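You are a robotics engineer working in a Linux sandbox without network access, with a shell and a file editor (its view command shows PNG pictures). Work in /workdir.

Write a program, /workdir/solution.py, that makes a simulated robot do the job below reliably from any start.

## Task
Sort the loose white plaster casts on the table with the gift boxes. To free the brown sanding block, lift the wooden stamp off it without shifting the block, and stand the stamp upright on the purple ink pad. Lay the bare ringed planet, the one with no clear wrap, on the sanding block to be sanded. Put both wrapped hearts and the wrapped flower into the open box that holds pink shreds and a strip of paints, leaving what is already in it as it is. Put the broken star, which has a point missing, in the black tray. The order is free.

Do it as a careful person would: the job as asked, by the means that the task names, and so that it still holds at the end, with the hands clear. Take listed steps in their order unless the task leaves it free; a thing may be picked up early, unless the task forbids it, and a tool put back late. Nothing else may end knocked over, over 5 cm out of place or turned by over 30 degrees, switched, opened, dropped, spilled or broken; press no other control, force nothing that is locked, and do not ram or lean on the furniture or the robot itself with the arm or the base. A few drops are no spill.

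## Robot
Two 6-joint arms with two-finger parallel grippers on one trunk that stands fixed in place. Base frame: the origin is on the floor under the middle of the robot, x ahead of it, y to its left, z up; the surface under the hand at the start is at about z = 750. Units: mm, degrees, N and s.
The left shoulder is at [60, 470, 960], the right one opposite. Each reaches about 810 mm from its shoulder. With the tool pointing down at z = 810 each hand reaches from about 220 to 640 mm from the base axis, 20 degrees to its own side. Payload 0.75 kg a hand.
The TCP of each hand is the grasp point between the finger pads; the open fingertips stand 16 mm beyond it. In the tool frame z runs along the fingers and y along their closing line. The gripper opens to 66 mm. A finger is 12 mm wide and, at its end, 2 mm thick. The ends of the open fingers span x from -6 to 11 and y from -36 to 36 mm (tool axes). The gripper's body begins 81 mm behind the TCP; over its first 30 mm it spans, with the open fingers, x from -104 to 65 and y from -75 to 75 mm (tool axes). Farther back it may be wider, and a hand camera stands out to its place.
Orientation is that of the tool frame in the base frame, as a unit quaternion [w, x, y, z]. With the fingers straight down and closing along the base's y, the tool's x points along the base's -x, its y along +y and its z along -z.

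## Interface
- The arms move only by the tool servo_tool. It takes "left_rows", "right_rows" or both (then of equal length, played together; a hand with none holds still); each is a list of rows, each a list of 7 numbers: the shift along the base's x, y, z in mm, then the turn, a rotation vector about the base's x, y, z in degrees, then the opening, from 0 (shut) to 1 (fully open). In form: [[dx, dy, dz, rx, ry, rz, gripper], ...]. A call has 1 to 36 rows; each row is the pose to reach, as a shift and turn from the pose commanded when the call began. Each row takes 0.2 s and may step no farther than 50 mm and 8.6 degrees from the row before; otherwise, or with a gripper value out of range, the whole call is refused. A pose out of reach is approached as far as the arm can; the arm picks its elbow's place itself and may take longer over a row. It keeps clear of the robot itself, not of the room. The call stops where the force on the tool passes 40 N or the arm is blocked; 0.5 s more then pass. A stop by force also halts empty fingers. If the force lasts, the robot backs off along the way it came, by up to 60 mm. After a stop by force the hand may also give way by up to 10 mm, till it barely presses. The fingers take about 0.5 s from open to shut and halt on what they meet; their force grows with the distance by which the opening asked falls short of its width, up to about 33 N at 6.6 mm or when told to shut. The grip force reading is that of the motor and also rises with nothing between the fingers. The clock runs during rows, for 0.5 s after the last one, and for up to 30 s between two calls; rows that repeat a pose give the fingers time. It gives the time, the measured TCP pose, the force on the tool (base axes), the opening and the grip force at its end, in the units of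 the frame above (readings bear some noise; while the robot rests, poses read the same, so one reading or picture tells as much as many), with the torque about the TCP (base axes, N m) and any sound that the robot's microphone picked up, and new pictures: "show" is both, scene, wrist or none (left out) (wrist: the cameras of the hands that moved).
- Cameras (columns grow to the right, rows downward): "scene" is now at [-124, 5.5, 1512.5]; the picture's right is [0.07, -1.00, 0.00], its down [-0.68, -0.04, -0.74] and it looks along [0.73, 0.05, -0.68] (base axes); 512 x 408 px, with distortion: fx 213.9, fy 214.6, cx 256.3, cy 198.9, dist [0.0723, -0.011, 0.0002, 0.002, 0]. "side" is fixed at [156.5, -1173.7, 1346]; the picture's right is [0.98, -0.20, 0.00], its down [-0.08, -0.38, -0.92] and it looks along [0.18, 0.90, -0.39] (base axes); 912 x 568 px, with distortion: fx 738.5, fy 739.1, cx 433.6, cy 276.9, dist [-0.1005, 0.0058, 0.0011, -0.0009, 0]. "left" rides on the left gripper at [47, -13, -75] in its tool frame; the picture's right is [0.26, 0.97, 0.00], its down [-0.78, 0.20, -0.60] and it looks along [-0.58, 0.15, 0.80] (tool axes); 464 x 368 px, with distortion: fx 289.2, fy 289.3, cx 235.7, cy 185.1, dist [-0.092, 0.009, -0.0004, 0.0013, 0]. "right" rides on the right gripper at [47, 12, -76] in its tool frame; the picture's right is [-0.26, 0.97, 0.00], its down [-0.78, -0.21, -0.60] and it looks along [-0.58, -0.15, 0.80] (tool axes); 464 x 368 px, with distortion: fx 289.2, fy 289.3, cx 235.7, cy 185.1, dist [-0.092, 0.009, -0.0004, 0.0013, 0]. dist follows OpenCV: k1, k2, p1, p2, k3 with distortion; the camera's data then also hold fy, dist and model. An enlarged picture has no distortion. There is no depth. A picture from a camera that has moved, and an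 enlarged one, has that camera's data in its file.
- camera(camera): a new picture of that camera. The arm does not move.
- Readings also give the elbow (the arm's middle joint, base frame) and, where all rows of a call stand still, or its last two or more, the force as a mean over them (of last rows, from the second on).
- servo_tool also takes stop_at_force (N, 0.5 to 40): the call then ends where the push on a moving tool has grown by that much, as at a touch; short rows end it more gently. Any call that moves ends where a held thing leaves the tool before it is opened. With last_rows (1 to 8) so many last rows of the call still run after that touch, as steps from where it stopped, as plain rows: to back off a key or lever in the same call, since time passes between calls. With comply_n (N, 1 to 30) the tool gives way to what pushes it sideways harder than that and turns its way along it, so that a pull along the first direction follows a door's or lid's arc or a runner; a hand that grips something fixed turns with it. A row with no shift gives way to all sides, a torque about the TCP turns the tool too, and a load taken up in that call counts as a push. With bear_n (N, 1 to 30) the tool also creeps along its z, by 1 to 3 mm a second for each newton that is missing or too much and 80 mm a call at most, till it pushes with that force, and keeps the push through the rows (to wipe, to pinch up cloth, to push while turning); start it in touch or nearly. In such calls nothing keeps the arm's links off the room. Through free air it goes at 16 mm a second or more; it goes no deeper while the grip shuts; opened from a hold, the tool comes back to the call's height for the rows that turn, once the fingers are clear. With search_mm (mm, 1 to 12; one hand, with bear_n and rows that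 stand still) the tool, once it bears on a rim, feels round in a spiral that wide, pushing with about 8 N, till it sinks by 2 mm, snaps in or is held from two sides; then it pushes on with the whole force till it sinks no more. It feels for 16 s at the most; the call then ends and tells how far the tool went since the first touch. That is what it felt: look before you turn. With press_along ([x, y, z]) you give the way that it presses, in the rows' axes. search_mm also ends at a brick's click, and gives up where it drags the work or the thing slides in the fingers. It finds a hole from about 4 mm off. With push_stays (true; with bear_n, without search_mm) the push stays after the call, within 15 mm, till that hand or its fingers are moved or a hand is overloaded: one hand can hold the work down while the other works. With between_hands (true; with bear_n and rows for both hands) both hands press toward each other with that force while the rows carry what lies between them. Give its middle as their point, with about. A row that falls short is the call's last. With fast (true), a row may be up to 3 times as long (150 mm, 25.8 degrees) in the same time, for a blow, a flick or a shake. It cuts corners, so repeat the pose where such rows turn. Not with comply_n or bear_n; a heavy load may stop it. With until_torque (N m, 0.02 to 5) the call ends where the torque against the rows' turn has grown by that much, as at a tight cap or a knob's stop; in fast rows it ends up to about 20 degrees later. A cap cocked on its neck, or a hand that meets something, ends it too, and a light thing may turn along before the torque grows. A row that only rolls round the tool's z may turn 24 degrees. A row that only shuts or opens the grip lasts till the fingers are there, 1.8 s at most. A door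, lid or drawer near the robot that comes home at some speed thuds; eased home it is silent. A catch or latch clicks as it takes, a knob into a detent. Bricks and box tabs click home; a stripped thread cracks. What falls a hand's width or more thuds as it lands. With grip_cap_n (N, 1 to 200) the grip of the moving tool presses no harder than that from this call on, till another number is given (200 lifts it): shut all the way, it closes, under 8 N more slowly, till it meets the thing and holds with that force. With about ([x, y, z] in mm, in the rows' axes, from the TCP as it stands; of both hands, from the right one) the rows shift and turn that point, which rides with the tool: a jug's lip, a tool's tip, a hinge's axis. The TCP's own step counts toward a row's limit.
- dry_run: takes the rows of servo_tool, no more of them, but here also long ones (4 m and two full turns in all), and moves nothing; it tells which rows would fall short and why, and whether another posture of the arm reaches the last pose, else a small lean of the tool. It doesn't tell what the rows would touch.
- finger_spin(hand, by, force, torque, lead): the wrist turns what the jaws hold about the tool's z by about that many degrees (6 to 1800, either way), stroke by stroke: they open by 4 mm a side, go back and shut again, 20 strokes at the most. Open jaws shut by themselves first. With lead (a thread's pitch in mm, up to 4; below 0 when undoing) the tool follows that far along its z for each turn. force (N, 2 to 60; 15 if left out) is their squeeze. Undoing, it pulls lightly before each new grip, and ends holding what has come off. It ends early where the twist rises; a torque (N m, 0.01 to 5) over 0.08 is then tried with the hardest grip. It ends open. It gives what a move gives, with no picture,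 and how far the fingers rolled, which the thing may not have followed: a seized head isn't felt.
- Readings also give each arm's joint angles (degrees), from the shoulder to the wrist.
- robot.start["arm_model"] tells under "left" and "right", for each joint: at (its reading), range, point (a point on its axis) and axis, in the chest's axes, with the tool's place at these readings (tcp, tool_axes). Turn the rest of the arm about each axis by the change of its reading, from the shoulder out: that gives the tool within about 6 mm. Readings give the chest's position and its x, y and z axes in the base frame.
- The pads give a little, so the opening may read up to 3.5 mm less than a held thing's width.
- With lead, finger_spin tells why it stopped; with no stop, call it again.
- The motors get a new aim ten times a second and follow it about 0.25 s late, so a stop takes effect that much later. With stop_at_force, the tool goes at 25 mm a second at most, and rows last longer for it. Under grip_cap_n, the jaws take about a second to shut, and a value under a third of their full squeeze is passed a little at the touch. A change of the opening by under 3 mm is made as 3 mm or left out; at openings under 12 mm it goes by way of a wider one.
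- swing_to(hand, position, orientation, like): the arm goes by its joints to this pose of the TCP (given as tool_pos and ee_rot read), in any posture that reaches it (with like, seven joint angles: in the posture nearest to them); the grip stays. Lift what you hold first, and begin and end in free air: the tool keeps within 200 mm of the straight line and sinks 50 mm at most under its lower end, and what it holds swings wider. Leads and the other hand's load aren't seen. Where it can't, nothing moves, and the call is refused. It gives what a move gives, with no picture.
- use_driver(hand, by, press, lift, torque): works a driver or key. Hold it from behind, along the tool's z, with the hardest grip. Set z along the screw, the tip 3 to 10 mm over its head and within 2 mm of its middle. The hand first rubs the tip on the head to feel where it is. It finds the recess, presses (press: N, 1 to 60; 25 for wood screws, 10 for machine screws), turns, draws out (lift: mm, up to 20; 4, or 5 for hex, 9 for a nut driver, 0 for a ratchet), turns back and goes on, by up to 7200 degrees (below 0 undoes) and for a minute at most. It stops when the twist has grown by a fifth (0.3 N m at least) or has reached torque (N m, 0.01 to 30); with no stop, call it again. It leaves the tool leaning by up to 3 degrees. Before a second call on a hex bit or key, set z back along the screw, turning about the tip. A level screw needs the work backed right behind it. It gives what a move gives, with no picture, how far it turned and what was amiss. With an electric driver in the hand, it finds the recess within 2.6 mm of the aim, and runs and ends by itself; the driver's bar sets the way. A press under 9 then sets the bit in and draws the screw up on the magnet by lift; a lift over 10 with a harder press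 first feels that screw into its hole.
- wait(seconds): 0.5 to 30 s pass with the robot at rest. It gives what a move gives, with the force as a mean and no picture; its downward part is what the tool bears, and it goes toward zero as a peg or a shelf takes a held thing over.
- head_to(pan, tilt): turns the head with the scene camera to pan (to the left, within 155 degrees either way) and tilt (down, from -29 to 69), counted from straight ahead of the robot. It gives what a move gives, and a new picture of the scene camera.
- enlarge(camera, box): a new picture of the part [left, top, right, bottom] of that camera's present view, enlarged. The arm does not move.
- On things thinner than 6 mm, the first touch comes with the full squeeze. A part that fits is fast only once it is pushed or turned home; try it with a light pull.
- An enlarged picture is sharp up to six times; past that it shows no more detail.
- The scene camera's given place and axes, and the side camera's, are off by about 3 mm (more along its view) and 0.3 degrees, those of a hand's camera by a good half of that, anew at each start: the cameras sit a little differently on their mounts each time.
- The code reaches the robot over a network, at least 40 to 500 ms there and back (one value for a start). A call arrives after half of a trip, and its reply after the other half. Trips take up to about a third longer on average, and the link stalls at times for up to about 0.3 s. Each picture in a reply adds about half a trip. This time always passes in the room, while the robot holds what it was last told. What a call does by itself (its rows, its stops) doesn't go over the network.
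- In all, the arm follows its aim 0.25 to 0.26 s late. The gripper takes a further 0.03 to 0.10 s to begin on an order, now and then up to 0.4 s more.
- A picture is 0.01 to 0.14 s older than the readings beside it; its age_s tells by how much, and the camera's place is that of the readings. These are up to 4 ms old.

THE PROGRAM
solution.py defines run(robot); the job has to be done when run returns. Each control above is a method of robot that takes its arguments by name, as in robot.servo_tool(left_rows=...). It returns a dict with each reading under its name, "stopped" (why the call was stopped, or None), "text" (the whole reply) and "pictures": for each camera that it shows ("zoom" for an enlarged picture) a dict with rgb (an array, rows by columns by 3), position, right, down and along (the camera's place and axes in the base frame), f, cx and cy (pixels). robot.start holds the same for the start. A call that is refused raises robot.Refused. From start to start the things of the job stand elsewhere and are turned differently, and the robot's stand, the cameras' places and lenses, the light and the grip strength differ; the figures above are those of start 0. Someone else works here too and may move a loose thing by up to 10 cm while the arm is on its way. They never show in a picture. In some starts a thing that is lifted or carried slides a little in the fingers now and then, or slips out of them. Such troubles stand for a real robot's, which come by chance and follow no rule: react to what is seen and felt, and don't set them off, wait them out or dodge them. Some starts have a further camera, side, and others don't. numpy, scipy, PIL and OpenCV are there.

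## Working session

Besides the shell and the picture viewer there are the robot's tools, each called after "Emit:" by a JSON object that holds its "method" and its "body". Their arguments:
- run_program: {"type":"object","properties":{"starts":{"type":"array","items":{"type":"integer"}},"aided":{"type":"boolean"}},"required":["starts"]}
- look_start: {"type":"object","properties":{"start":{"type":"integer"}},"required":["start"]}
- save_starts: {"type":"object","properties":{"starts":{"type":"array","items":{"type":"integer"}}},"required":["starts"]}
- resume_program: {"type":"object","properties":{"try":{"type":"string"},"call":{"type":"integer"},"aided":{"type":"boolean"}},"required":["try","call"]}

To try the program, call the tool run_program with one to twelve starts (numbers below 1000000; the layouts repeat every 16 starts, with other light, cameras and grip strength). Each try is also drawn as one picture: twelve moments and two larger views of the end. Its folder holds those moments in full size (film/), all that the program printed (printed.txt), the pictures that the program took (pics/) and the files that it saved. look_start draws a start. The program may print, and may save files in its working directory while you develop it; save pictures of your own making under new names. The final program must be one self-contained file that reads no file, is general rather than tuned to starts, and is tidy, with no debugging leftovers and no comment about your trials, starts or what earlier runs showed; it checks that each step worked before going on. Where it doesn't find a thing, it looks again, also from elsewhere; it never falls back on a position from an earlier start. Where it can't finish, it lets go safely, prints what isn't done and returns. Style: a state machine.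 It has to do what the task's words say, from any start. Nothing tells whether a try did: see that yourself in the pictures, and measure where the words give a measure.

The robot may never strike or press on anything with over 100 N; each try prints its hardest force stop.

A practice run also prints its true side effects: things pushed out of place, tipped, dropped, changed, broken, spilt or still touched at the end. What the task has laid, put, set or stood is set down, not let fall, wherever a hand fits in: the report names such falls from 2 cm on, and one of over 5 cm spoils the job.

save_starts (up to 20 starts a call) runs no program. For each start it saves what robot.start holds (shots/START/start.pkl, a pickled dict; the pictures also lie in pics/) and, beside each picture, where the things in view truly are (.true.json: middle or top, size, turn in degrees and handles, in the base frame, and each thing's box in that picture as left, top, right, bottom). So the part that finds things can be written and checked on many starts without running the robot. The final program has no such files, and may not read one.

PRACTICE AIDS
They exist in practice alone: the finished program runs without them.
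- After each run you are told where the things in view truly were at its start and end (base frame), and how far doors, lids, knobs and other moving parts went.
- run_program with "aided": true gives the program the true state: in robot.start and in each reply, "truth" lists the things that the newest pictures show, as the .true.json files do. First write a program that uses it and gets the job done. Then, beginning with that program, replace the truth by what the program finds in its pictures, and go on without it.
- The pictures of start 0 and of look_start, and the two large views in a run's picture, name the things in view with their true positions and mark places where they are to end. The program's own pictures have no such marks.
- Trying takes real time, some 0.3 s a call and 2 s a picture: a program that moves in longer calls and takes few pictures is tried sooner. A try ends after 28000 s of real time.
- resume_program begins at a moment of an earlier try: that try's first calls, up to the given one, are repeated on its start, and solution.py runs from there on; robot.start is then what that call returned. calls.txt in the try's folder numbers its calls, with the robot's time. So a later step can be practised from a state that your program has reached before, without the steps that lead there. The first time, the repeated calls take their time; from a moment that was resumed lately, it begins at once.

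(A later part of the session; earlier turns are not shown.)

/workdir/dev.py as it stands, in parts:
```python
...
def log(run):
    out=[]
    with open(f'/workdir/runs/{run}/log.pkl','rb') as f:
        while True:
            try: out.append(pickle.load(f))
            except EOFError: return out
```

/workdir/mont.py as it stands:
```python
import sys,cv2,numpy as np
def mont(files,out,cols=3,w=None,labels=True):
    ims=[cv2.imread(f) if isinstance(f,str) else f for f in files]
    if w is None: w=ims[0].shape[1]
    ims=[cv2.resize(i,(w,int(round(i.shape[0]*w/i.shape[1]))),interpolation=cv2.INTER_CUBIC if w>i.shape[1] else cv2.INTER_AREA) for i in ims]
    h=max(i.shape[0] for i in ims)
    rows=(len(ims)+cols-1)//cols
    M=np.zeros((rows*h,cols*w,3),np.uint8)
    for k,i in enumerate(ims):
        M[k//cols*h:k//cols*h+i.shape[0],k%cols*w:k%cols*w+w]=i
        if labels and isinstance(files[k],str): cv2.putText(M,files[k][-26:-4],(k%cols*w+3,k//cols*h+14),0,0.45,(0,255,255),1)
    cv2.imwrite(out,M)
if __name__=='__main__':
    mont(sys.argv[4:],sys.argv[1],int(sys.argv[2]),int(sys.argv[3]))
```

```bash
cd /workdir; cat src/c_survey.py src/e_find.py; cat dbg.py tr.py dev.py; ls runs
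```

```text
# --------------------------------------------------------------------------
# The head camera's survey of the table
# --------------------------------------------------------------------------

HEAD_TILT = 55.0
SURVEY_FOCAL = 1100.0
WOOD = np.array([78.0, 55.0, 42.0])
WORK_AREA = (np.array([200.0, -700.0]), np.array([700.0, 700.0]))


def stitch(tiles, low, high):
    """One picture, without distortion, of a part of the table, from enlarged tiles."""
    frame = View(None, tiles[0].pose, np.full(2, SURVEY_FOCAL), np.zeros(2), np.zeros(5))
    corners = frame.project(list(itertools.product(*zip([*low, TABLE_Z], [*high, TABLE_Z + 120]))))
    centre = -np.floor(corners.min(axis=0))
    width, height = (corners.max(axis=0) + centre).astype(int)
    total, weight = np.zeros((height, width, 3), np.float32), np.zeros((height, width, 1), np.float32)
    for tile in tiles:
        scale = SURVEY_FOCAL / tile.focal
        matrix = np.c_[np.diag(scale), centre - scale * tile.centre]
        inner = np.pad(np.ones(np.subtract(tile.rgb.shape[:2], 4), np.uint8), 2)
        share = cv2.warpAffine(cv2.distanceTransform(inner, cv2.DIST_L1, 3), matrix, (width, height))[..., None] ** 2
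        total += share * cv2.warpAffine(tile.rgb, matrix, (width, height), flags=cv2.INTER_CUBIC)
        weight += share
    picture = np.where(weight > 0, total / np.maximum(weight, 1e-9), np.nan)
    return replace(frame, rgb=balanced(picture), centre=centre)


def balanced(rgb):
    """The picture with its colours scaled so that the table's wood has its usual colour."""
    red, green, blue = np.moveaxis(np.log(rgb + 2), -1, 0)
    wood = (np.abs(red - green - 0.38) < 0.14) & (np.abs(green - blue - 0.25) < 0.25) & (red > 3.6)
    return np.float32(rgb * (WOOD - 2) / np.median(rgb[wood], axis=0) if wood.any() else rgb)


def survey(robot, low, high):
    """A sharp view of the table between two corners; what it doesn't cover is NaN."""
    head = View.of(robot.camera(camera="scene")["pictures"]["scene"])
    size = np.array(head.rgb.shape[1::-1])
    half = size / 2 * head.focal / SURVEY_FOCAL
    xs, ys = np.meshgrid(np.linspace(low[0], high[0], 5), np.linspace(low[1], high[1], 9))
    pixels = np.clip(head.project(np.stack([xs, ys, np.full(xs.shape, TABLE_Z)], axis=-1)), 0, size).reshape(-1, 2)
    first, last = pixels.min(axis=0), pixels.max(axis=0)
    counts = np.ceil((last - first) / (1.9 * half)).astype(int)
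    tiles = []
    for index in itertools.product(*map(range, counts)):
        middle = np.clip((first + last) / 2 + (index - (counts - 1) / 2) * 1.9 * half, half, size - half)
        box = np.round(np.r_[middle - half, middle + half]).astype(int).tolist()
        tiles.append(View.of(robot.enlarge(camera="scene", box=box)["pictures"]["zoom"]))
    return stitch(tiles, low, high)


@dataclass(frozen=True)
class Chart:
    """A view redrawn on a level plane, one pixel a millimetre; rows run along x."""
    rgb: np.ndarray
    seen: np.ndarray
    corner: np.ndarray
    eye: np.ndarray

    @staticmethod
    def of(view, low, high, z):
        corner = np.array([*np.floor(low), z], float)
        rows, columns = np.mgrid[:int(high[0] - low[0]), :int(high[1] - low[1])]
        pixels = view.project(corner + np.stack([rows, columns, 0 * rows], axis=-1))
        rgb = sample(view.rgb.astype(np.float32), pixels)
        seen = view.shows(pixels) & np.isfinite(rgb).all(axis=-1)
        return Chart(np.where(seen[..., None], rgb, np.float32(0)), seen, corner, view.pose.at)

    def pixels(self, points):
        """Column and row at which points of any height appear."""
        rays = np.asarray(points, float) - self.eye
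        flat = self.eye + rays * ((self.corner[2] - self.eye[2]) / rays[..., 2:])
        return (flat - self.corner)[..., 1::-1]

    def points(self, pixels, z):
        """The points at height z that appear at these columns and rows."""
        pixels = np.asarray(pixels, float)
        rays = self.corner + np.stack([pixels[..., 1], pixels[..., 0], 0 * pixels[..., 0]], axis=-1) - self.eye
        return self.eye + rays * ((z - self.eye[2]) / rays[..., 2:])
# --------------------------------------------------------------------------
# Finding things by colour and outline
# --------------------------------------------------------------------------

def ramp(values, zero, one):
    return np.clip((values - zero) / (one - zero), 0, 1)


def colour_shares(chart):
    """How far each pixel has each colour, from 0 to 1."""
    red, green, blue = np.moveaxis(np.log(blur(chart.rgb, 0.6) + 2), -1, 0)
    warm, yellow = red - green, green - blue
    smooth = ramp(blur(np.minimum(np.abs(green - cv2.medianBlur(green, 5)), 0.05), 1.6), 0.025, 0.015)
    shares = {
        "plaster": ramp(blue, 3.85, 4.95) * ramp(red - blue, 0.55, 0.3),
        "tan": ramp(warm, 0.06, 0.13) * ramp(yellow, 0.17, 0.27) * ramp(blur(green, 1.2), 4.2, 4.55),
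        "smooth tan": ramp(warm, 0.06, 0.15) * ramp(yellow - warm, -0.04, 0.04) * ramp(green, 3.5, 3.9) * smooth,
        "bright tan": ramp(warm, 0.06, 0.15) * ramp(yellow, 0.17, 0.27) * ramp(green, 4.2, 4.5) * smooth,
        "purple": ramp(-yellow, 0.15, 0.33) * ramp(warm, 0.03, 0.14) * ramp(green, 4.7, 4.4),
        "green": ramp(-warm, 0.15, 0.35) * ramp(yellow, 0.05, 0.2),
        "black": ramp(red - blue, 0.42, 0.14) * ramp(green, 4.6, 4.1),
        "pink": ramp(warm, 0.55, 0.7) * ramp(-yellow, 0.4, 0.55),
        "orange": ramp(warm, 0.45, 0.6) * ramp(yellow, 0.7, 0.9) * ramp(red, 4.6, 4.9),
        "grass": ramp(-warm, 0.8, 1.0) * ramp(yellow, 0.2, 0.35),
        "yellow": ramp(warm, 0.3, 0.2) * ramp(yellow, 0.8, 1.1) * ramp(green, 4.6, 4.9),
        "blue": ramp(-yellow, 0.45, 0.6) * ramp(-warm, 0.6, 0.9),
    }
    return {name: (share * chart.seen).astype(np.float32) for name, share in shares.items()}


def silhouette(chart, outlines, shape, offset=0.0, scale=1):
    mask = np.zeros(shape, np.uint8)
    for points in outlines:
        pixels = np.clip((chart.pixels(points) - offset) * scale, -3e4, 3e4)
        cv2.fillPoly(mask, [np.round(pixels * 16).astype(np.int32)], 1, shift=4)
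    return mask


class Finder:
    """Looks for things in one chart."""

    def __init__(self, chart):
        self.chart = chart
        self.shares = colour_shares(chart)
        self.clear = chart.seen.astype(np.float32)
        self.free = self.clear.copy()

    def mask(self, solids):
        outlines = [outline for solid in solids for outline in solid.outlines()]
        return cv2.dilate(silhouette(self.chart, outlines, self.clear.shape), disc(1)) > 0

    def skip(self, solids):
        """From now on, looks for nothing on these bodies."""
        self.free[self.mask(solids)] = 0

    def hide(self, things):
        """Takes these things, and no others, to hide the edges of what is looked for."""
        self.clear = np.float32(self.chart.seen & ~self.mask(solid for thing in things for solid in thing.solids()))

    def spots(self, colour, radius, least, count):
        """The pixels round which a disc is filled best by the colour."""
        kernel = disc(int(radius)).astype(np.float32)
        share = self.shares[colour] * self.free
        if colour == "plaster":
            share = cv2.morphologyEx(share, cv2.MORPH_OPEN, disc(4))
        fill = cv2.filter2D(share, -1, kernel / kernel.sum())
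        fill += 0.2 * blur(fill, radius / 2)
        found = []
        while len(found) < count and fill.max() > least:
            found.append(cv2.minMaxLoc(fill)[3])
            cv2.circle(fill, found[-1], int(2.2 * radius), 0, -1)
        return np.array(found, float).reshape(-1, 2)

    def edge(self, thing):
        """Pixels along the thing's silhouette and the outward directions there."""
        outlines = thing.outlines()
        pixels = self.chart.pixels(np.concatenate(outlines))
        corner = pixels.min(axis=0) - 3
        mask = silhouette(self.chart, outlines, (np.ptp(pixels, axis=0)[::-1] * 2 + 14).astype(int), corner, 2)
        loops = [loop[:, 0] / 2 + corner for loop in cv2.findContours(mask, cv2.RETR_EXTERNAL, cv2.CHAIN_APPROX_NONE)[0]]
        line = np.concatenate(loops)
        along = unit(np.concatenate([np.roll(loop, -4, axis=0) - np.roll(loop, 4, axis=0) for loop in loops]))
        keep = np.linspace(0, len(line), 90, endpoint=False).astype(int)
        return line[keep], along[keep, ::-1] * [-1, 1]

    def match(self, thing, reach, step):
        """The thing shifted to where its silhouette meets the most contrast."""
        line, outward = self.edge(thing)
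        steps = np.arange(-reach, reach + 1e-6, step)
        shifts = np.stack(np.meshgrid(steps, steps), axis=-1).reshape(-1, 1, 2)
        share, depth = self.shares[thing.kind.colour], 1.0 + step / 2
        inside, outside = line - depth * outward + shifts, line + depth * outward + shifts
        known = sample(self.clear, outside)
        contrast = np.tanh(2.5 * (sample(share, inside) - sample(share, outside)))
        scores = (contrast * known).sum(axis=1) / np.maximum(known.sum(axis=1), 0.7 * len(line))
        best = scores.argmax()
        middle = thing.pose.at + UP * thing.kind.slices[len(thing.kind.slices) // 2][0, 2]
        moved = self.chart.points(self.chart.pixels(middle) + shifts[best, 0], middle[2]) - middle
        return Thing(thing.kind, thing.pose.shifted(moved), float(scores[best]))

    def fit(self, thing, reach, swing):
        """The best match within a reach (mm) and a swing (degrees) of the thing."""
        for step, turn in ((2.0, 8.0), (1.0, 3.0), (0.5, 1.0)):
            turns = np.arange(-np.floor(swing / turn), np.floor(swing / turn) + 1) * turn
            thing = max((self.match(replace(thing, pose=thing.pose.nudged([0, 0, 0, 0, 0, by])), reach, step)
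                         for by in turns), key=lambda found: found.score)
            reach, swing = 1.5 * step, 0.75 * turn
        return thing

    def fit_at(self, kind, pixel, z, rise, reach):
        """The best match of a kind standing at height z, of which a spot that much higher was seen."""
        x, y, _ = self.chart.points(pixel, z + rise)
        return self.fit(Thing(kind, Pose.level(x, y, z, 0.0)), reach, kind.period / 2)

    def pots(self):
        """The spots that look like paint pots: their places along the strip, and where they are seen."""
        rise = (self.chart.eye[2] - self.chart.corner[2]) / (self.chart.eye[2] - TABLE_Z - PAINT_TOP)
        return [(along, self.chart.points(pixel, TABLE_Z + PAINT_TOP)[:2])
                for colour, along in PAINT_POTS.items() for pixel in self.spots(colour, round(10.5 * rise), 0.55, 3)]

    def refit_box(self, box):
        """The box shifted to where the paint pots near their expected places put it."""
        shifts = [at - box.pose.to_base([PAINT_ROW, along, 0])[:2] for along, at in self.pots()]
        shifts = [shift for shift in shifts if np.linalg.norm(shift) < 16]
        return Thing(BOX, box.pose.shifted([*np.median(shifts, axis=0), 0]) if shifts else box.pose, len(shifts) / 3)

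    def box(self):
        """The open box, told by the row of paint pots in it."""
        seen, best = self.pots(), []
        for (first, start), (second, end) in itertools.combinations(seen, 2):
            if first != second:
                way = unit((end - start) * np.sign(second - first))
                row = [(along, at) for along, at in seen if np.linalg.norm(start + way * (along - first) - at) < 5]
                best = max(best, row, key=len)
        if len(best) < 3:
            return None
        way, middle = np.polyfit([along for along, _ in best], np.array([at for _, at in best]), 1)
        pose = Pose.level(*middle, TABLE_Z, np.degrees(np.arctan2(-way[0], way[1])))
        return Thing(BOX, pose.shifted(-PAINT_ROW * pose.axes[:, 0]), len(best) / len(PAINT_POTS))


SURE = 0.55


@dataclass
class Scene:
    """What one survey showed."""
    stacks: list
    things: list

    def all(self, kind):
        return [thing for thing in self.things if thing.kind is kind]

    def one(self, kind):
        return next(iter(self.all(kind)), None)

    def replaced(self, thing, new):
        return Scene(self.stacks, [new if other is thing else other for other in self.things])

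    def support(self, point):
        """The thing that a cast or the stamp at this point stands on; None for the table."""
        return next((thing for thing in self.things
                     if thing.kind in (BLOCK, PAD, SPONGE, TRAY) and thing.covers(point)), None)

    def floor(self, point):
        support = self.support(point)
        return TABLE_Z + (0.0 if support is None else TRAY_FLOOR if support.kind is TRAY else support.kind.height)

    def screens(self, z):
        """The things that may hide the edges of one that stands at height z."""
        return [thing for thing in self.things if thing.kind is BOX or thing.kind in (BLOCK, SPONGE) and z == TABLE_Z]

    def solids(self, without=None):
        solids = self.stacks + [solid for thing in self.things if thing is not without for solid in thing.solids()]
        return solids + [solid for box in self.all(BOX) for solid in lid_of(box.pose)]


def best_of(things, least=SURE):
    return max((thing for thing in things if thing.score >= least), key=lambda thing: thing.score, default=None)


def standing_at(finder, scene, kinds, pixel, rise, reach):
    """Matches of the kinds on each support on which they could show at that pixel."""
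    for z in {scene.floor(finder.chart.points(pixel, TABLE_Z + height + rise)) for height in (0, 15, 31)}:
        finder.hide(scene.screens(z))
        matches = (finder.fit_at(kind, pixel, z, rise, reach) for kind in kinds)
        yield from (thing for thing in matches if scene.floor(thing.pose.at) == z)


def read_scene(chart, earlier, wanted, phantoms):
    """The things in a chart, no more of a kind than wanted, or None without the box."""
    finder = Finder(chart)
    box, known = finder.box(), earlier and earlier.one(BOX)
    if known and (box is None or np.linalg.norm(box.pose.at - known.pose.at) < 3):
        box = known
    if box is None:
        return None
    scene = Scene(earlier.stacks if earlier else stacks_behind(box.pose), [box])
    finder.skip(box.solids() + [before_table(box.pose)] + [solid for thing in phantoms for solid in thing.solids()])
    knobs = finder.spots("bright tan", STAMP.core, 0.5, 8)
    finder.skip(scene.stacks + lid_of(box.pose)[:1])
    for kind in (BLOCK, PAD, SPONGE, TRAY):
        scene.things += filter(None, [best_of((finder.fit_at(kind, pixel, TABLE_Z, kind.height, 20)
                                               for pixel in finder.spots(kind.colour, kind.core, 0.3, 4)), 0.4)])
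    scene.things += filter(None, [best_of((stamp for pixel in knobs
                                           for stamp in standing_at(finder, scene, [STAMP], pixel, 68, 12)), 0.4)])
    casts = [best_of(standing_at(finder, scene, CASTS, pixel, 10, 12))
             for pixel in finder.spots("plaster", 20, 0.65, 22)]
    for cast in sorted(filter(None, casts), key=lambda cast: -cast.score):
        apart = all(np.linalg.norm(cast.pose.at - other.pose.at) > 35 for other in scene.things if other.kind in CASTS)
        on_table = before_table(box.pose).distance([*cast.pose.at[:2], TABLE_Z]) > 30
        if apart and on_table and len(scene.all(cast.kind)) < wanted[cast.kind]:
            scene.things.append(cast)
    return scene
import sys,re
# compact debug view: scene lines show only what changed
for run in sys.argv[1:]:
    print('==',run); last={}
    for l in open(f'/workdir/runs/{run}/debug.txt'):
        l=l.rstrip()
        if l.startswith('scene:'):
            cur={}
            for t in l[7:].split('; '):
                w=t.split(); n=w[0]
                if n=='heart': n+='S' if float(w[3])>770 else 'T'
                if n in cur: n+='2'
                cur[n]=(t,[float(v) for v in w[1:4]],float(w[5][1:]))
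            ch=[cur[n][0] for n in cur if n not in last or max(abs(a-b) for a,b in zip(cur[n][1],last[n][1]))>2.5]
            gone=[n for n in last if n not in cur]
            print('scene:','; '.join(ch),'GONE '+','.join(gone) if gone else ''); last=cur
        elif l.startswith('[carry'): continue
        else:
            l=re.sub(r"(left|right) joints allow[^|]*\| ",'',l); l=re.sub(r' +',' ',l)
            print(l[:210])
from dev import *
import numpy as np
np.set_printoptions(precision=1,suppress=True,linewidth=200)
run=sys.argv[1]; lo,hi=(int(sys.argv[2]),int(sys.argv[3])) if len(sys.argv)>2 else (0,9999)
last={}
for c,n,o,r in log(run):
    T=r.get('truth') or []
    if isinstance(T,dict): T=T.get('things',[])
    out=[]
    for t in T:
        p=t.get('centre',t.get('top'))
        if p is None: continue
        key=t['name']; 
        if 'heart' in key or 'gift' in key or 'pot' in key:
            k=min([k for k in last if k[0]==key],key=lambda k:np.linalg.norm(np.subtract(last[k][0],p)),default=None)
            if k is None or np.linalg.norm(np.subtract(last[k][0],p))>12: k=(key,len(last))
        else: k=(key,0)
        v=(p,t.get('yaw',t.get('angle')))
        if k not in last and 'heart' in key or k in last and (np.linalg.norm(np.subtract(last[k][0],p))>1.1 or v[1] is not None and abs(v[1]-last[k][1])>1.1) and 'pot' not in key: out.append('%s %s %s'%(key[-14:],p,v[1]))
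        last[k]=v
    if out and lo<=c<=hi: print(c,n,'; '.join(out))
import glob,pickle,sys,os,json,time
def load(*parts,g=None):
    g={} if g is None else g
    for f in sorted(glob.glob('/workdir/src/*.py')):
        if not parts or os.path.basename(f)[0] in parts: exec(compile(open(f).read(),f,'exec'),g)
    return g
def surveys(g):
    import numpy as np
    out={}
    for f in ['runs/003_start0','runs/004_start13']+sorted(glob.glob('runs/005_start*')):
        if not os.path.exists(f+'/log.pkl'): continue
        D=pickle.load(open(f+'/log.pkl','rb')); s=int(f.split('start')[1])
        out[s]=g['stitch']([g['View'].of(z) for z in D['Z']],*g['WORK_AREA'])
    return out
def truth(s):
    T={}
    for f in glob.glob(f'/workdir/shots/{s%16}/pics/*.true.json'):
        for t in json.load(open(f))['things']: T[(t['name'],tuple(t.get('centre',t.get('top'))))]=t
    return [(k[0],k[1],t.get('yaw')) for k,t in sorted(T.items())]
def show(rgb): 
    import numpy as np
    return np.clip(np.nan_to_num(rgb),0,255).astype(np.uint8)[...,::-1]
def view_of(g,f):
    import numpy as np
    rgb,at,axes,focal,centre=pickle.load(open(f,'rb'))
    return g['View'](rgb.astype(np.float32),g['Pose'](at,axes),focal,centre,np.zeros(5))
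def log(run):
    out=[]
    with open(f'/workdir/runs/{run}/log.pkl','rb') as f:
        while True:
            try: out.append(pickle.load(f))
            except EOFError: return out
002_start0
003_start0
004_start13
005_start16
005_start17
005_start18
005_start19
005_start20
005_start21
005_start22
005_start23
006_start0
007_start0
008_start0
008_start1
008_start2
008_start3
009_start0
009_start1
009_start2
009_start3
010_start4
010_start5
010_start6
010_start7
```

```bash
cd /workdir; for s in 4 5; do echo == $s; python3 dbg.py 010_start$s | cut -c1-200 | head -70; done
```

```text
== 4
== 010_start4
scene: box 373 81 750 y1 s1.00; block 408 -269 750 y-90 s0.80; pad 402 -176 750 y0 s0.82; sponge 406 -89 750 y-90 s0.77; tray 523 -419 750 y90 s0.82; stamp 405 -268 781 y-90 s0.57; star 400 -444 750 y
 cal left 3 [ 0.1 -0.5 0.1 -1.4 0.1 -0.8 -5.2 2.3 -0.2]
 cal right 3 [ 0. -0.3 0.3 -1.9 1. 2.7 -0.5 2.3 -1.6]
[choose call 28 t 51]
MOVE heart: right y48 l28 q5=16 room13 turn-20 up24 bk40 slot 63.0 cost41 to [357.1 143.4 790. ]
 look heart shift [ 4.5 -7.5] turn -2 score 0.63 pics 3 gain [79 78 76] call 31
 down miss [ 0.3 -1. 0.7 -0.1 -0.1 -0. ] gap 66.0
 !! call 34 time_s: 66.0 | stopped in row 2 (right hand): the held thing left the tool; the commanded pose is now the measured one stopped in row 2 (right hand): the held thing left the tool; the comm
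 shut miss [ 2.2 2.6 2.6 0.5 -0.5 0.1] gap 0.0
TROUBLE the fingers missed the heart call 35
[recover call 35 t 67]
scene: heart 432 -72 782 y-63 s0.64 
[choose call 43 t 76]
MOVE stamp: right y60 l8 q5=43 room10 turn-90 up16 bk0 slot None cost5 to [ 402.2 -175.9 764.5]
 look stamp shift [ 1. -4.] turn -4 score 0.72 pics 4 gain [ 91 96 104] call 46
 down miss [-0.2 0.5 0.7 0.1 -0.1 -0.3] gap 59.6
 shut miss [-1. 1.3 -1.2 -0.1 -0. -0.6] gap 24.6
 carried miss [-1.5 -2. 0.1 -0.3 -0. -0.1] gap 24.6
 look ink pad shift [ 1.5 -4. ] turn 1 score 0.47 pics 4 gain [ 91 96 104] call 51
 set miss [ 0.3 -0.3 0.9 0. -0.2 -0.3] gap 24.6
scene: block 405 -270 750 y-90 s0.96; stamp 399 -178 764 y2 s0.63 
[choose call 61 t 112]
MOVE broken star: right y-19 l0 q5=34 room23 turn0 up34 bk0 slot None cost5 to [ 522.7 -418.9 754. ]
 look broken star shift [ 0.5 -1. ] turn 0 score 0.86 pics 5 gain [84 88 92] call 64
 down miss [ 0.1 -0.1 0.7 -0.2 0.1 0. ] gap 62.7
 shut miss [ 1.9 -0.3 -0.1 0.1 -0.2 0.1] gap 41.6
 carried miss [-0.5 -1. -0.4 -0. 0.2 -0.3] gap 41.4
 look black tray shift [ 0. -0.5] turn 1 score 0.43 pics 6 gain [82 86 92] call 69
 set miss [ 0.9 0.8 1.4 0.1 -0.1 0.3] gap 41.4
scene: tray 523 -428 750 y90 s0.49; star 524 -416 754 y159 s0.70 
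[choose call 79 t 144]
MOVE PRE planet: right y-85 l-20 q5=37 room5 turn0 PUSH slot None cost21 to [ 409. -382.5 750. ]
 look planet shift [-0.5 0. ] turn 2 score 0.73 pics 7 gain [91 88 82] call 82
 down miss [ 0.4 -0.3 -0.2 0.1 -0.1 0.1] gap 66.0
 pushed miss [-0.8 0.4 -0.4 -0.1 0.4 0.5] gap 53.9
scene: block 402 -269 750 y88 s0.95; planet 411 -376 750 y3 s0.83 
[choose call 94 t 173]
MOVE planet: right y169 l12 q5=52 room6 turn-100 up16 bk0 slot None cost8 to [ 402.2 -269.1 781. ]
 look planet shift [ 1. -1.] turn 0 score 0.94 pics 8 gain [118 113 107] call 97
 down miss [ 2.3 0.9 0.7 0.4 -0.3 -0.1] gap 62.0
 shut miss [ 1.8 1. 0.2 0.4 -0.3 -0.1] gap 42.2
 !! call 101 time_s: 198.4 | stopped in row 12 (right hand): the held thing left the tool; the commanded pose is now the measured one stopped in row 12 (right hand): the held thing left the tool; the 
TROUBLE the right arm was stopped: stopped in row 12 (right hand): the held thing left the tool; the commanded pose is now the measured one call 101
[recover call 101 t 198]
scene: planet 401 -369 750 y9 s0.76 
[choose call 109 t 209]
MOVE PRE planet: right y-81 l-8 q5=35 room11 turn0 PUSH slot None cost13 to [ 405.5 -400.6 750. ]
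 look planet shift [0. 0.] turn 1 score 0.86 pics 9 gain [91 90 85] call 112
 down miss [ 1. 0.3 0.4 0. -0.1 -0.3] gap 66.0
 pushed miss [-0.1 -0.5 -0.4 -0.1 0.3 0.1] gap 54.8
scene: planet 403 -394 750 y11 s0.83 
[choose call 124 t 238]
MOVE planet: right y25 l0 q5=36 room20 turn-60 up16 bk0 slot None cost5 to [ 402.2 -269.1 781. ]
 look planet shift [-0.5 -2. ] turn -1 score 0.91 pics 10 gain [90 93 97] call 127
 down miss [-0.3 -0.1 0.1 0.1 0.3 -0.2] gap 61.6
 shut miss [ 1.3 0.1 0. 0.2 -0. 0. ] gap 43.6
 carried miss [-0.9 -0.9 -1.4 0. 0.1 0. ] gap 43.6
 look sanding block shift [ 2.5 -2.5] turn 1 score 0.27 pics 11 gain [93 97 98] call 132
TROUBLE the sanding block isn't where it was call 132
[recover call 132 t 261]
 carried miss [-0.2 -0. -1.3 -0.1 0.2 0.3] gap 43.6
 set miss [ 0.8 0.2 1.7 0.2 -0.1 -0.3] gap 43.6
scene:  
[choose call 143 t 278]
MOVE planet: right y23 l0 q5=36 room19 turn-60 up16 bk0 slot None cost5 to [ 402.2 -269.1 781. ]
 look planet shift [-1. -2.] turn 0 score 0.91 pics 12 gain [85 88 90] call 146
 down miss [-0.7 -0.4 0.1 0.2 -0.2 -0.1] gap 61.6
 shut miss [ 0.5 0. -0.3 -0.1 -0.2 -0.1] gap 43.8
 carried miss [-1.1 -0.6 0.3 -0.1 0.2 -0.2] gap 43.8
== 5
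== 010_start5
scene: box 278 82 750 y1 s1.00; block 309 -262 750 y-90 s0.86; pad 306 -170 750 y0 s0.73; sponge 309 -85 750 y90 s0.78; tray 423 -410 750 y90 s0.93; stamp 309 -260 781 y-84 s0.54; star 276 -462 750 y3
 cal left 3 [ 0.3 -0.1 0.3 -1.9 -0.3 2.5 -0.1 6. -1. ]
 cal right 3 [ 0.3 -0.1 0.3 0.3 -1.5 -0.6 -5. 5.9 -1.6]
[choose call 28 t 51]
MOVE heart: right y-141 l-16 q5=32 room9 turn-10 up24 bk40 slot 63.0 cost31 to [261.5 145. 790. ]
 look heart shift [0. 0.5] turn -2 score 0.77 pics 3 gain [89 85 78] call 32
 down miss [ 0.6 -0.6 -0.3 0.2 -0.1 -0. ] gap 66.0
 !! call 35 time_s: 72.2 | stopped in row 1 (right hand): the held thing left the tool; the commanded pose is now the measured one stopped in row 1 (right hand): the held thing left the tool; the comm
 shut miss [ 0.9 7.9 5.7 1.2 -0.5 0.2] gap 0.0
TROUBLE the fingers missed the heart call 36
[recover call 36 t 73]
scene: heart 330 -80 782 y-65 s0.71 
[choose call 45 t 88]
MOVE stamp: right y147 l-8 q5=46 room12 turn70 up16 bk0 slot None cost9 to [ 305.8 -170. 764.5]
 look stamp shift [ 2.5 -7. ] turn 9 score 0.62 pics 4 gain [66 67 68] call 48
 down miss [ 0.4 0.2 -1.1 0. -0.1 -0.1] gap 59.7
 shut miss [-0. -0.5 -2.7 -0.3 0.1 -0.1] gap 24.4
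 carried miss [-0.8 0.4 -0.7 -0.2 0.2 -0. ] gap 24.4
 look ink pad shift [ 0. -4.5] turn 0 score 0.59 pics 4 gain [66 67 68] call 53
 set miss [ 1.3 0.3 0.4 0.1 -0.4 -0.1] gap 24.4
scene: stamp 302 -165 764 y-30 s0.70 
[choose call 64 t 133]
MOVE broken star: right y33 l-8 q5=32 room36 turn0 up34 bk0 slot None cost5 to [ 422.7 -410. 754. ]
 look broken star shift [ 0.5 -1.5] turn 0 score 0.87 pics 5 gain [84 78 73] call 67
 down miss [ 0.3 -0.4 -0.6 0.2 -0.5 0.1] gap 60.4
 shut miss [-1. -0.7 -0.8 -0.1 -0.1 0.1] gap 40.4
 !! call 71 time_s: 150.9 | stopped in row 4 (right hand): the held thing left the tool; the commanded pose is now the measured one stopped in row 4 (right hand): the held thing left the tool; the com
TROUBLE the right arm was stopped: stopped in row 4 (right hand): the held thing left the tool; the commanded pose is now the measured one call 71
[recover call 71 t 151]
scene:  
[choose call 79 t 158]
MOVE broken star: right y32 l-8 q5=33 room34 turn0 up34 bk0 slot None cost5 to [ 422.7 -410. 754. ]
 look broken star shift [ 0.5 -1.5] turn 0 score 0.86 pics 6 gain [98 91 87] call 82
 down miss [ 0.2 0.4 0.7 -0.2 -0. 0. ] gap 61.6
 shut miss [-0.1 0.5 0.5 -0.2 -0. 0. ] gap 38.9
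 !! call 86 time_s: 176.2 | stopped in row 4 (right hand): the held thing left the tool; the commanded pose is now the measured one stopped in row 4 (right hand): the held thing left the tool; the com
TROUBLE the right arm was stopped: stopped in row 4 (right hand): the held thing left the tool; the commanded pose is now the measured one call 86
[recover call 86 t 176]
scene: star 277 -467 750 y31 s0.85 
[choose call 94 t 183]
MOVE broken star: right y31 l-8 q5=33 room37 turn0 up34 bk0 slot None cost5 to [ 422.7 -410. 754. ]
 look broken star shift [ 0.5 -1. ] turn 0 score 0.88 pics 7 gain [92 86 82] call 97
 down miss [-0.1 -0.7 -0.3 -0.2 -0. -0.2] gap 61.9
 shut miss [-1.1 -0.8 -1.4 -0.3 0.1 -0.3] gap 40.9
 !! call 101 time_s: 200.7 | stopped in row 3 (right hand): the held thing left the tool; the commanded pose is now the measured one stopped in row 3 (right hand): the held thing left the tool; the co
TROUBLE the right arm was stopped: stopped in row 3 (right hand): the held thing left the tool; the commanded pose is now the measured one call 101
[recover call 101 t 201]
scene:  
[choose call 109 t 207]
MOVE broken star: right y31 l-8 q5=33 room36 turn0 up34 bk0 slot None cost5 to [ 422.7 -410. 754. ]
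 look broken star shift [ 0.5 -1. ] turn 0 score 0.87 pics 8 gain [93 86 83] call 112
 down miss [-1.7 0.5 -0.9 0. 0.3 -0.1] gap 62.2
 shut miss [-0.7 0.5 -1.1 0.1 0.1 -0. ] gap 40.8
 !! call 116 time_s: 225.3 | stopped in row 3 (right hand): the held thing left the tool; the commanded pose is now the measured one stopped in row 3 (right hand): the held thing left the tool; the co
TROUBLE the right arm was stopped: stopped in row 3 (right hand): the held thing left the tool; the commanded pose is now the measured one call 116
[recover call 116 t 225]
scene:  
[choose call 124 t 232]
MOVE broken star: right y28 l-8 q5=33 room34 turn0 up34 bk0 slot None cost5 to [ 422.7 -410. 754. ]
 look broken star shift [ 0.5 -1. ] turn 0 score 0.86 pics 9 gain [91 87 84] call 127
 down miss [ 0.9 0.1 0.3 -0.2 -0.2 0. ] gap 61.9
 shut miss [ 0.4 0.1 0.2 -0.2 -0.2 0. ] gap 38.9
 !! call 131 time_s: 250.2 | stopped in row 5 (right hand): the held thing left the tool; the commanded pose is now the measured one stopped in row 5 (right hand): the held thing left the tool; the co
TROUBLE the right arm was stopped: stopped in row 5 (right hand): the held thing left the tool; the commanded pose is now the measured one call 131
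[recover call 131 t 250]
scene:  
[choose call 139 t 257]
MOVE broken star: right y28 l-8 q5=33 room34 turn0 up34 bk0 slot None cost5 to [ 422.7 -410. 754. ]
 look broken star shift [ 0.5 -1. ] turn 0 score 0.86 pics 10 gain [92 89 85] call 142
```

```bash
cd /workdir; sed -n 60,76p runs/010_start5/calls.txt | cut -c1-200; python3 - <<'E'
from dev import *
import numpy as np
L=log('010_start5')
for c,n,o,r in L:
    if c in (67,68,69,70,71,72):
        print(c,n,{k:(v if 'rows' not in k else len(v)) for k,v in o.items()}, r.get('right_tool_pos'), r.get('right_force'), r.get('right_finger_gap'), r.get('right_grip_force'))
r=L[66][3]
print(r.keys()); print(r['truth'])
E
cat exp4.py | head -80
```

```text
60 133.0 s camera
61 133.2 s enlarge
62 133.5 s enlarge
63 133.8 s enlarge
64 134.1 s enlarge
65 139.6 s servo_tool
66 142.2 s servo_tool
67 142.4 s camera
68 144.6 s servo_tool
69 146.7 s servo_tool
70 148.5 s servo_tool
71 150.9 s servo_tool
72 152.6 s servo_tool
73 155.1 s servo_tool
74 157.6 s servo_tool
75 157.8 s camera
76 158.0 s enlarge
67 camera {'camera': 'right'} None None None None
68 servo_tool {'right_rows': 6} [282.9, -472.0, 799.1] [2.4, 1.4, 6.6] 60.4 0.0
69 servo_tool {'right_rows': 7} [282.0, -471.9, 771.5] [2.1, 0.1, 6.1] 60.4 0.1
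70 servo_tool {'right_rows': 2, 'grip_cap_n': 20.0} [280.7, -472.3, 771.3] [-1.3, 0.2, 8.6] 40.4 19.2
71 servo_tool {'right_rows': 23} [281.1, -472.1, 801.1] [-3.6, -0.4, 1.7] 0.0 0.7
72 servo_tool {'right_rows': 2, 'grip_cap_n': 20.0} [281.1, -472.2, 801.1] [0.2, 0.2, 0.7] 61.6 0.0
dict_keys(['stopped', 'text', 'taken', 'truth'])
[{'name': 'stamp', 'centre': [309.0, -172.0, 803.0], 'size': [60.0, 30.0, 78.0], 'yaw': -29.0, 'tilt': 1, 'foot_top_z': [763.0, 842.0]}, {'name': 'ink pad', 'centre': [310.0, -176.0, 757.0], 'size': [94.0, 64.0, 13.0], 'yaw': 0.0, 'tilt': 1, 'foot_top_z': [750.0, 765.0]}, {'name': 'wrapped plaster heart', 'centre': [312.0, 248.0, 760.0], 'size': [55.0, 54.0, 20.0], 'yaw': -1.0, 'tilt': 0, 'foot_top_z': [750.0, 771.0]}, {'name': 'sample box', 'top': [282.0, 79.0, 753.0], 'size': [203.0, 98.0], 'yaw': -88.0}, {'name': 'wrapped plaster flower', 'centre': [286.0, 375.0, 760.0], 'size': [60.0, 44.0, 20.0], 'yaw': 16.0, 'tilt': 0, 'foot_top_z': [750.0, 770.0]}, {'name': 'wrapped plaster heart', 'centre': [332.0, -88.0, 793.0], 'size': [55.0, 54.0, 20.0], 'yaw': -64.0, 'tilt': 1, 'foot_top_z': [782.0, 804.0]}, {'name': 'plaster planet', 'centre': [315.0, -350.0, 761.0], 'size': [76.0, 46.0, 19.0], 'yaw': 0.0, 'tilt': 1, 'foot_top_z': [750.0, 771.0]}, {'name': 'sanding block', 'centre': [314.0, -271.0, 766.0], 'size': [110.0, 62.0, 30.0], 'yaw': -90.0, 'tilt': 1, 'foot_top_z': [750.0, 782.0]}, {'name': 'broken plaster star', 'centre': [281.0, -476.0, 759.0], 'size': [66.0, 44.0, 18.0], 'yaw': 32.0, 'tilt': 0, 'foot_top_z': [750.0, 768.0]}, {'name': 'black tray', 'top': [430.0, -420.0, 754.0], 'size': [130.0, 86.0], 'yaw': -89.0}, {'name': 'card offcut', 'centre': [350.0, -550.0, 751.0], 'size': [40.0, 6.0, 2.0], 'yaw': -90.0, 'tilt': 0, 'foot_top_z': [750.0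, 752.0]}, {'name': 'brush tray', 'centre': [430.0, -420.0, 762.0], 'size': [150.0, 105.0, 22.0], 'yaw': -90.0, 'tilt': 1, 'foot_top_z': [750.0, 774.0]}, {'name': 'gift box lid', 'centre': [473.0, 485.0, 965.0], 'handles': [[473.0, 446.0, 932.0]], 'moves': 'turns', 'axis': [-1.0, 0.01, 0.0], 'pivot': [474.0, 555.0, 975.0], 'now': -0.0, 'shut_open': [0.0, 150.0]}, {'name': 'gift box', 'centre': [473.0, 501.0, 948.0], 'size': [225.0, 109.0, 56.0], 'yaw': -1.0, 'tilt': 0, 'foot_top_z': [920.0, 976.0]}, {'name': 'gift box lid', 'centre': [492.0, 402.0, 965.0], 'handles': [[492.0, 441.0, 932.0]], 'moves': 'turns', 'axis': [1.0, 0.0, 0.0], 'pivot': [492.0, 332.0, 975.0], 'now': -0.0, 'shut_open': [0.0, 150.0]}, {'name': 'gift box lid', 'centre': [492.0, 498.0, 909.0], 'handles': [[493.0, 459.0, 876.0]], 'moves': 'turns', 'axis': [-1.0, -0.02, 0.0], 'pivot': [491.0, 568.0, 919.0], 'now': -0.0, 'shut_open': [0.0, 150.0]}]
"""Sorts plaster casts on a table with two soft, roughly calibrated arms.

The head camera maps the table and finds the things by their outlines. Each
hand learns where it truly is by matching its own pictures to that map. Every
grasp and carry is planned against a model of the hand and of what stands
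around it. A state machine (class Job) runs the steps and checks each of them.

Units are mm and degrees, in the robot's base frame unless noted.
"""
import itertools
from dataclasses import dataclass, field, replace

import cv2
import numpy as np
from scipy.spatial.transform import Rotation

TABLE_Z = 750.0
UP = np.array([0.0, 0.0, 1.0])


# --------------------------------------------------------------------------
# Geometry
# --------------------------------------------------------------------------

def turn_about(axis, degrees):
    """Rotation matrices about the x (0), y (1) or z (2) axis."""
    angle = np.radians(degrees)
    i, j = (axis + 1) % 3, (axis + 2) % 3
    out = np.zeros(np.shape(angle) + (3, 3))
    out[..., axis, axis] = 1.0
    out[..., i, i] = out[..., j, j] = np.cos(angle)
    out[..., j, i] = np.sin(angle)
    out[..., i, j] = -np.sin(angle)
    return out


def from_vector(degrees):
    return Rotation.from_rotvec(degrees, degrees=True).as_matrix()


def to_vector(matrix):
    return Rotation.from_matrix(matrix).as_rotvec(degrees=True)


def wrap(degrees, period=360.0):
    return (degrees + period / 2) % period - period / 2


def unit(vectors):
    return vectors / (np.linalg.norm(vectors, axis=-1, keepdims=True) + 1e-9)


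@dataclass(frozen=True)
class Pose:
    """A place and an orientation (its columns are the frame's axes)."""
    at: np.ndarray
    axes: np.ndarray

    @staticmethod
    def level(x, y, z, yaw):
        return Pose(np.array([x, y, z], float), turn_about(2, yaw))

    @property
    def yaw(self):
        return float(np.degrees(np.arctan2(self.axes[1, 0], self.axes[0, 0])))

    def __matmul__(self, other):
        return Pose(self.at + self.axes @ other.at, self.axes @ other.axes)

    def inverse(self):
        return Pose(-self.axes.T @ self.at, self.axes.T)

    def to_base(self, points):
        return np.asarray(points, float) @ self.axes.T + self.at

    def to_local(self, points):
        return (np.asarray(points, float) - self.at) @ self.axes

    def shifted(self, shift):
        return Pose(self.at + shift, self.axes)
```

```bash
cd /workdir; ls runs/010_start5 runs/010_start5/pics | head -150 | tr '\n' ' '; for s in 6 7; do echo == $s; python3 dbg.py 010_start$s | cut -c1-200 | head -42; done
```

```text
runs/010_start5: calls.txt d01_scene.jpg d02_look.jpg d04_scene.jpg d05_look.jpg d06_look.jpg d08_scene.jpg d09_look.jpg d11_scene.jpg d12_look.jpg d14_scene.jpg d15_look.jpg d17_scene.jpg d18_look.jpg d20_scene.jpg d21_look.jpg d23_scene.jpg d24_look.jpg d25_look.jpg d27_scene.jpg d28_look.jpg d30_scene.jpg d31_look.jpg d32_look.jpg d34_scene.jpg d35_look.jpg d36_look.jpg d38_scene.jpg d39_look.jpg d40_look.jpg d42_scene.jpg d43_look.jpg d45_scene.jpg d46_look.jpg d48_scene.jpg d49_look.jpg d50_look.jpg d52_scene.jpg debug.txt film film.png log.pkl pics printed.txt solution.py survey00.pkl survey03.pkl survey07.pkl survey10.pkl survey13.pkl survey16.pkl survey19.pkl survey22.pkl survey26.pkl survey29.pkl survey33.pkl survey37.pkl survey41.pkl survey44.pkl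 survey47.pkl survey51.pkl  runs/010_start5/pics: 000_left.json 000_left.png 000_right.json 000_right.png 000_scene.json 000_scene.png 000_side.json 000_side.png 004_scene.json 004_scene.png 005_scene.json 005_scene.png 006_zoom.json 006_zoom.png 007_zoom.json 007_zoom.png 008_zoom.json 008_zoom.png 009_zoom.json 009_zoom.png 010_zoom.json 010_zoom.png 011_zoom.json 011_zoom.png 012_zoom.json 012_zoom.png 013_zoom.json 013_zoom.png 014_zoom.json 014_zoom.png 015_zoom.json 015_zoom.png 018_left.json 018_left.png 020_left.json 020_left.png 023_left.json 023_left.png 027_right.json 027_right.png 030_right.json 030_right.png 033_right.json 033_right.png 041_right.json 041_right.png 054_scene.json 054_scene.png 055_zoom.json 055_zoom.png 056_zoom.json 056_zoom.png 057_zoom.json 057_zoom.png 058_zoom.json 058_zoom.png 063_right.json 063_right.png 070_right.json 070_right.png 072_right.json 072_right.png 079_scene.json 079_scene.png 080_zoom.json 080_zoom.png 081_zoom.json 081_zoom.png 082_zoom.json 082_zoom.png 083_zoom.json 083_zoom.png 087_right.json 087_right.png 096_scene.json 096_scene.png 097_zoom.json 097_zoom.png 098_zoom.json 098_zoom.png 099_zoom.json 099_zoom.png 100_zoom.json 100_zoom.png 104_right.json 104_right.png == 6
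== 010_start6
scene: box 281 174 750 y1 s1.00; block 310 -173 750 y90 s0.86; pad 307 -81 750 y0 s0.85; sponge 311 5 750 y90 s0.80; tray 462 -334 750 y90 s0.95; stamp 310 -173 781 y-85 s0.61; star 286 -353 750 y143 
 cal left 3 [ 0.1 0. 0.1 -2.3 -3.4 0. -7.5 -1.2 1.3]
 cal right 3 [ 0.4 -0.6 0.4 -1.9 -0.3 -2.9 -2. -0.5 -4. ]
[choose call 28 t 47]
MOVE stamp: right y-40 l4 q5=53 room12 turn80 up16 bk0 slot None cost5 to [306.8 -80.5 764.5]
 look stamp shift [ 2. -3.5] turn -2 score 0.51 pics 4 gain [70 68 69] call 31
 down miss [-0.6 0.9 -0.2 0.1 0.1 -0. ] gap 60.1
 shut miss [-0.1 -0.8 -2.1 -0. 0.3 -0.2] gap 25.2
 carried miss [-1.5 0.9 -1. -0.2 0.1 -0.1] gap 25.2
 look ink pad shift [5.5 0.5] turn 1 score 0.44 pics 4 gain [70 68 69] call 36
 set miss [ 0.6 -0.1 0.3 -0.2 0.2 -0.3] gap 25.2
scene: block 308 -176 750 y90 s0.92; stamp 306 -79 764 y-10 s0.72 
[choose call 46 t 81]
MOVE heart: left y-131 l-20 q5=85 room4 turn-20 up24 bk24 slot 63.0 cost33 to [264.3 236.4 790. ]
 look heart shift [-5.5 -3. ] turn -3 score 0.34 pics 4 gain [25 29 36] call 49
TROUBLE the heart isn't where it was call 49
[recover call 49 t 95]
TROUBLE row 1 steps farther than a row can; nothing moved call 50 Traceback (most recent call last):
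 File "solution.py", line 1225, in run
 state = state()
 File "solution.py", line 1438, in clear
 self.park(arm)
 ~~~~~~~~~^^^^^
 File "solution.py", line 1273, in park
 arm.run(route(arm, PARKED[arm.side], self.scene))
 ~~~~~~~^^^^^^^^^^^^^^^^^^^^^^^^^^^^^^^^^^^^^^^^^^
 File "solution.py", line 857, in run
 stopped = self.servo([self.command.step_to(forward(self.side, aim)) for aim in aims + aims[-1:]])
 File "solution.py", line 840, in servo
 reply = self.robot.servo_tool(**{self.side + "_rows": rows}, **options)
 File "solution.py", line 1559, in call
 reply = getattr(self.robot, name)(**options)
 ~~~~~~~~~~~~^^
Refused: row 1 steps farther than a row can; nothing moved

[recover call 50 t 97]
TROUBLE row 1 steps farther than a row can; nothing moved call 50 Traceback (most recent call last):
== 7
== 010_start7
scene: box 375 79 750 y1 s1.00; block 410 -269 750 y-89 s0.77; pad 405 -176 750 y0 s0.81; sponge 408 -90 750 y-89 s0.77; tray 526 -419 750 y90 s0.84; stamp 408 -268 781 y-90 s0.63; flower 403 309 750 
 cal left 3 [-0.6 -0.5 -0.1 3.2 1.4 -0.8 -2.4 -8.9 -1. ]
 cal right 3 [ 1.2 0.2 0. -6.2 0.3 -3.8 1.2 7.8 2.3]
[choose call 28 t 49]
MOVE heart: right y-138 l-20 q5=28 room9 turn-80 up24 bk24 slot -63.0 cost38 to [361. 15.2 790. ]
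 look heart shift [ 7.5 -0.5] turn -4 score 0.72 pics 3 gain [67 65 65] call 32
 down miss [-0.7 -0.8 0.3 0.3 0.3 -0. ] gap 66.0
 shut miss [ 0.5 -0.3 0.3 0.3 0. -0.1] gap 54.7
 !! call 36 time_s: 70.5 | stopped in row 5 (right hand): the held thing left the tool; the commanded pose is now the measured one stopped in row 5 (right hand): the held thing left the tool; the comm
TROUBLE the right arm was stopped: stopped in row 5 (right hand): the held thing left the tool; the commanded pose is now the measured one call 36
[recover call 36 t 70]
scene: heart 417 -86 782 y-88 s0.64 
[choose call 45 t 84]
MOVE heart: right y46 l28 q5=17 room8 turn-20 up24 bk40 slot 63.0 cost40 to [358.4 141.2 790. ]
 look heart shift [8.5 0.5] turn -1 score 0.57 pics 3 gain [67 65 65] call 48
 down miss [ 0.7 -1.2 0.5 -0.1 0. -0.3] gap 65.6
 shut miss [ 1.7 -0.3 1.3 0.2 -0.2 -0.5] gap 54.7
 carried miss [-2. -1.8 0.7 -0.1 0.2 -0.3] gap 54.7
 look open box shift [0. 0.] turn 0 score 0.00 pics 3 gain [67 65 65] call 54
TROUBLE the open box isn't where it was call 54
[recover call 54 t 112]
 carried miss [-1.5 -2.8 1. -0.1 0. -0.1] gap 54.7
 set miss [-1.6 0.5 2.3 0.1 -0. 0.1] gap 54.7
scene:  
[choose call 66 t 135]
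MOVE heart: right y48 l28 q5=17 room8 turn-20 up24 bk40 slot 63.0 cost41 to [358.4 141.2 790. ]
 look heart shift [8. 0.5] turn -2 score 0.56 pics 3 gain [67 65 65] call 69
 down miss [ 0.5 -1.7 2. -0. -0.4 -0.1] gap 65.6
 shut miss [ 1.6 -1.6 1.9 0.2 -0.4 -0.4] gap 54.4
 carried miss [ 0.3 -0.8 -0.1 -0. 0.2 -0.5] gap 54.4
 look open box shift [13.8 1.1] turn 0 score 0.33 pics 3 gain [67 65 65] call 75
 !! call 76 time_s: 164.0 | stops so far: 1, the hardest at 40 N | stopped in row 4 (right hand): the force on the tool passed its limit at 40 N (the readings are from after the stop); the commanded p
TROUBLE the right arm was stopped: stopped in row 4 (right hand): the force on the tool passed its limit at 40 N (the readings are from after the stop); the commanded pose is now the measured one call
[recover call 76 t 164]
TROUBLE row 1 steps farther than a row can; nothing moved call 76 Traceback (most recent call last):
 File "solution.py", line 1225, in run
 state = state()
 File "solution.py", line 1399, in carry
 arm.run(arm.line(*[pose @ move.hold for pose in [lifted, *move.way[1:]]], mm=12), free=False)
 ~~~~~~~^^^^^^^^^^^^^^^^^^^^^^^^^^^^^^^^^^^^^^^^^^^^^^^^^^^^^^^^^^^^^^^^^^^^^^^^^^^^^^^^^^^^^^
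 File "solution.py", line 857, in run
```

```bash
cd /workdir; ls runs/010_start7 runs/010_start7/pics | grep -v json | tr '\n' ' '; python3 mont.py v/m.png 3 600 $(ls runs/010_start7/pics/*_right.png | sed -n 2,10p)
```

```text
runs/010_start7: calls.txt d01_scene.jpg d02_look.jpg d04_scene.jpg d05_look.jpg d06_look.jpg d08_scene.jpg d09_look.jpg d10_look.jpg debug.txt film film.png log.pkl pics printed.txt solution.py survey00.pkl survey03.pkl survey07.pkl  runs/010_start7/pics: 000_left.png 000_right.png 000_scene.png 000_side.png 004_scene.png 005_scene.png 006_zoom.png 007_zoom.png 008_zoom.png 009_zoom.png 010_zoom.png 011_zoom.png 012_zoom.png 013_zoom.png 014_zoom.png 015_zoom.png 018_left.png 020_left.png 023_left.png 027_right.png 029_right.png 032_right.png 039_right.png 051_scene.png 052_zoom.png 053_zoom.png 054_zoom.png 055_zoom.png 059_right.png 067_right.png 073_right.png 078_scene.png 079_zoom.png 080_zoom.png 081_zoom.png 082_zoom.png 086_right.png 094_right.png 
```

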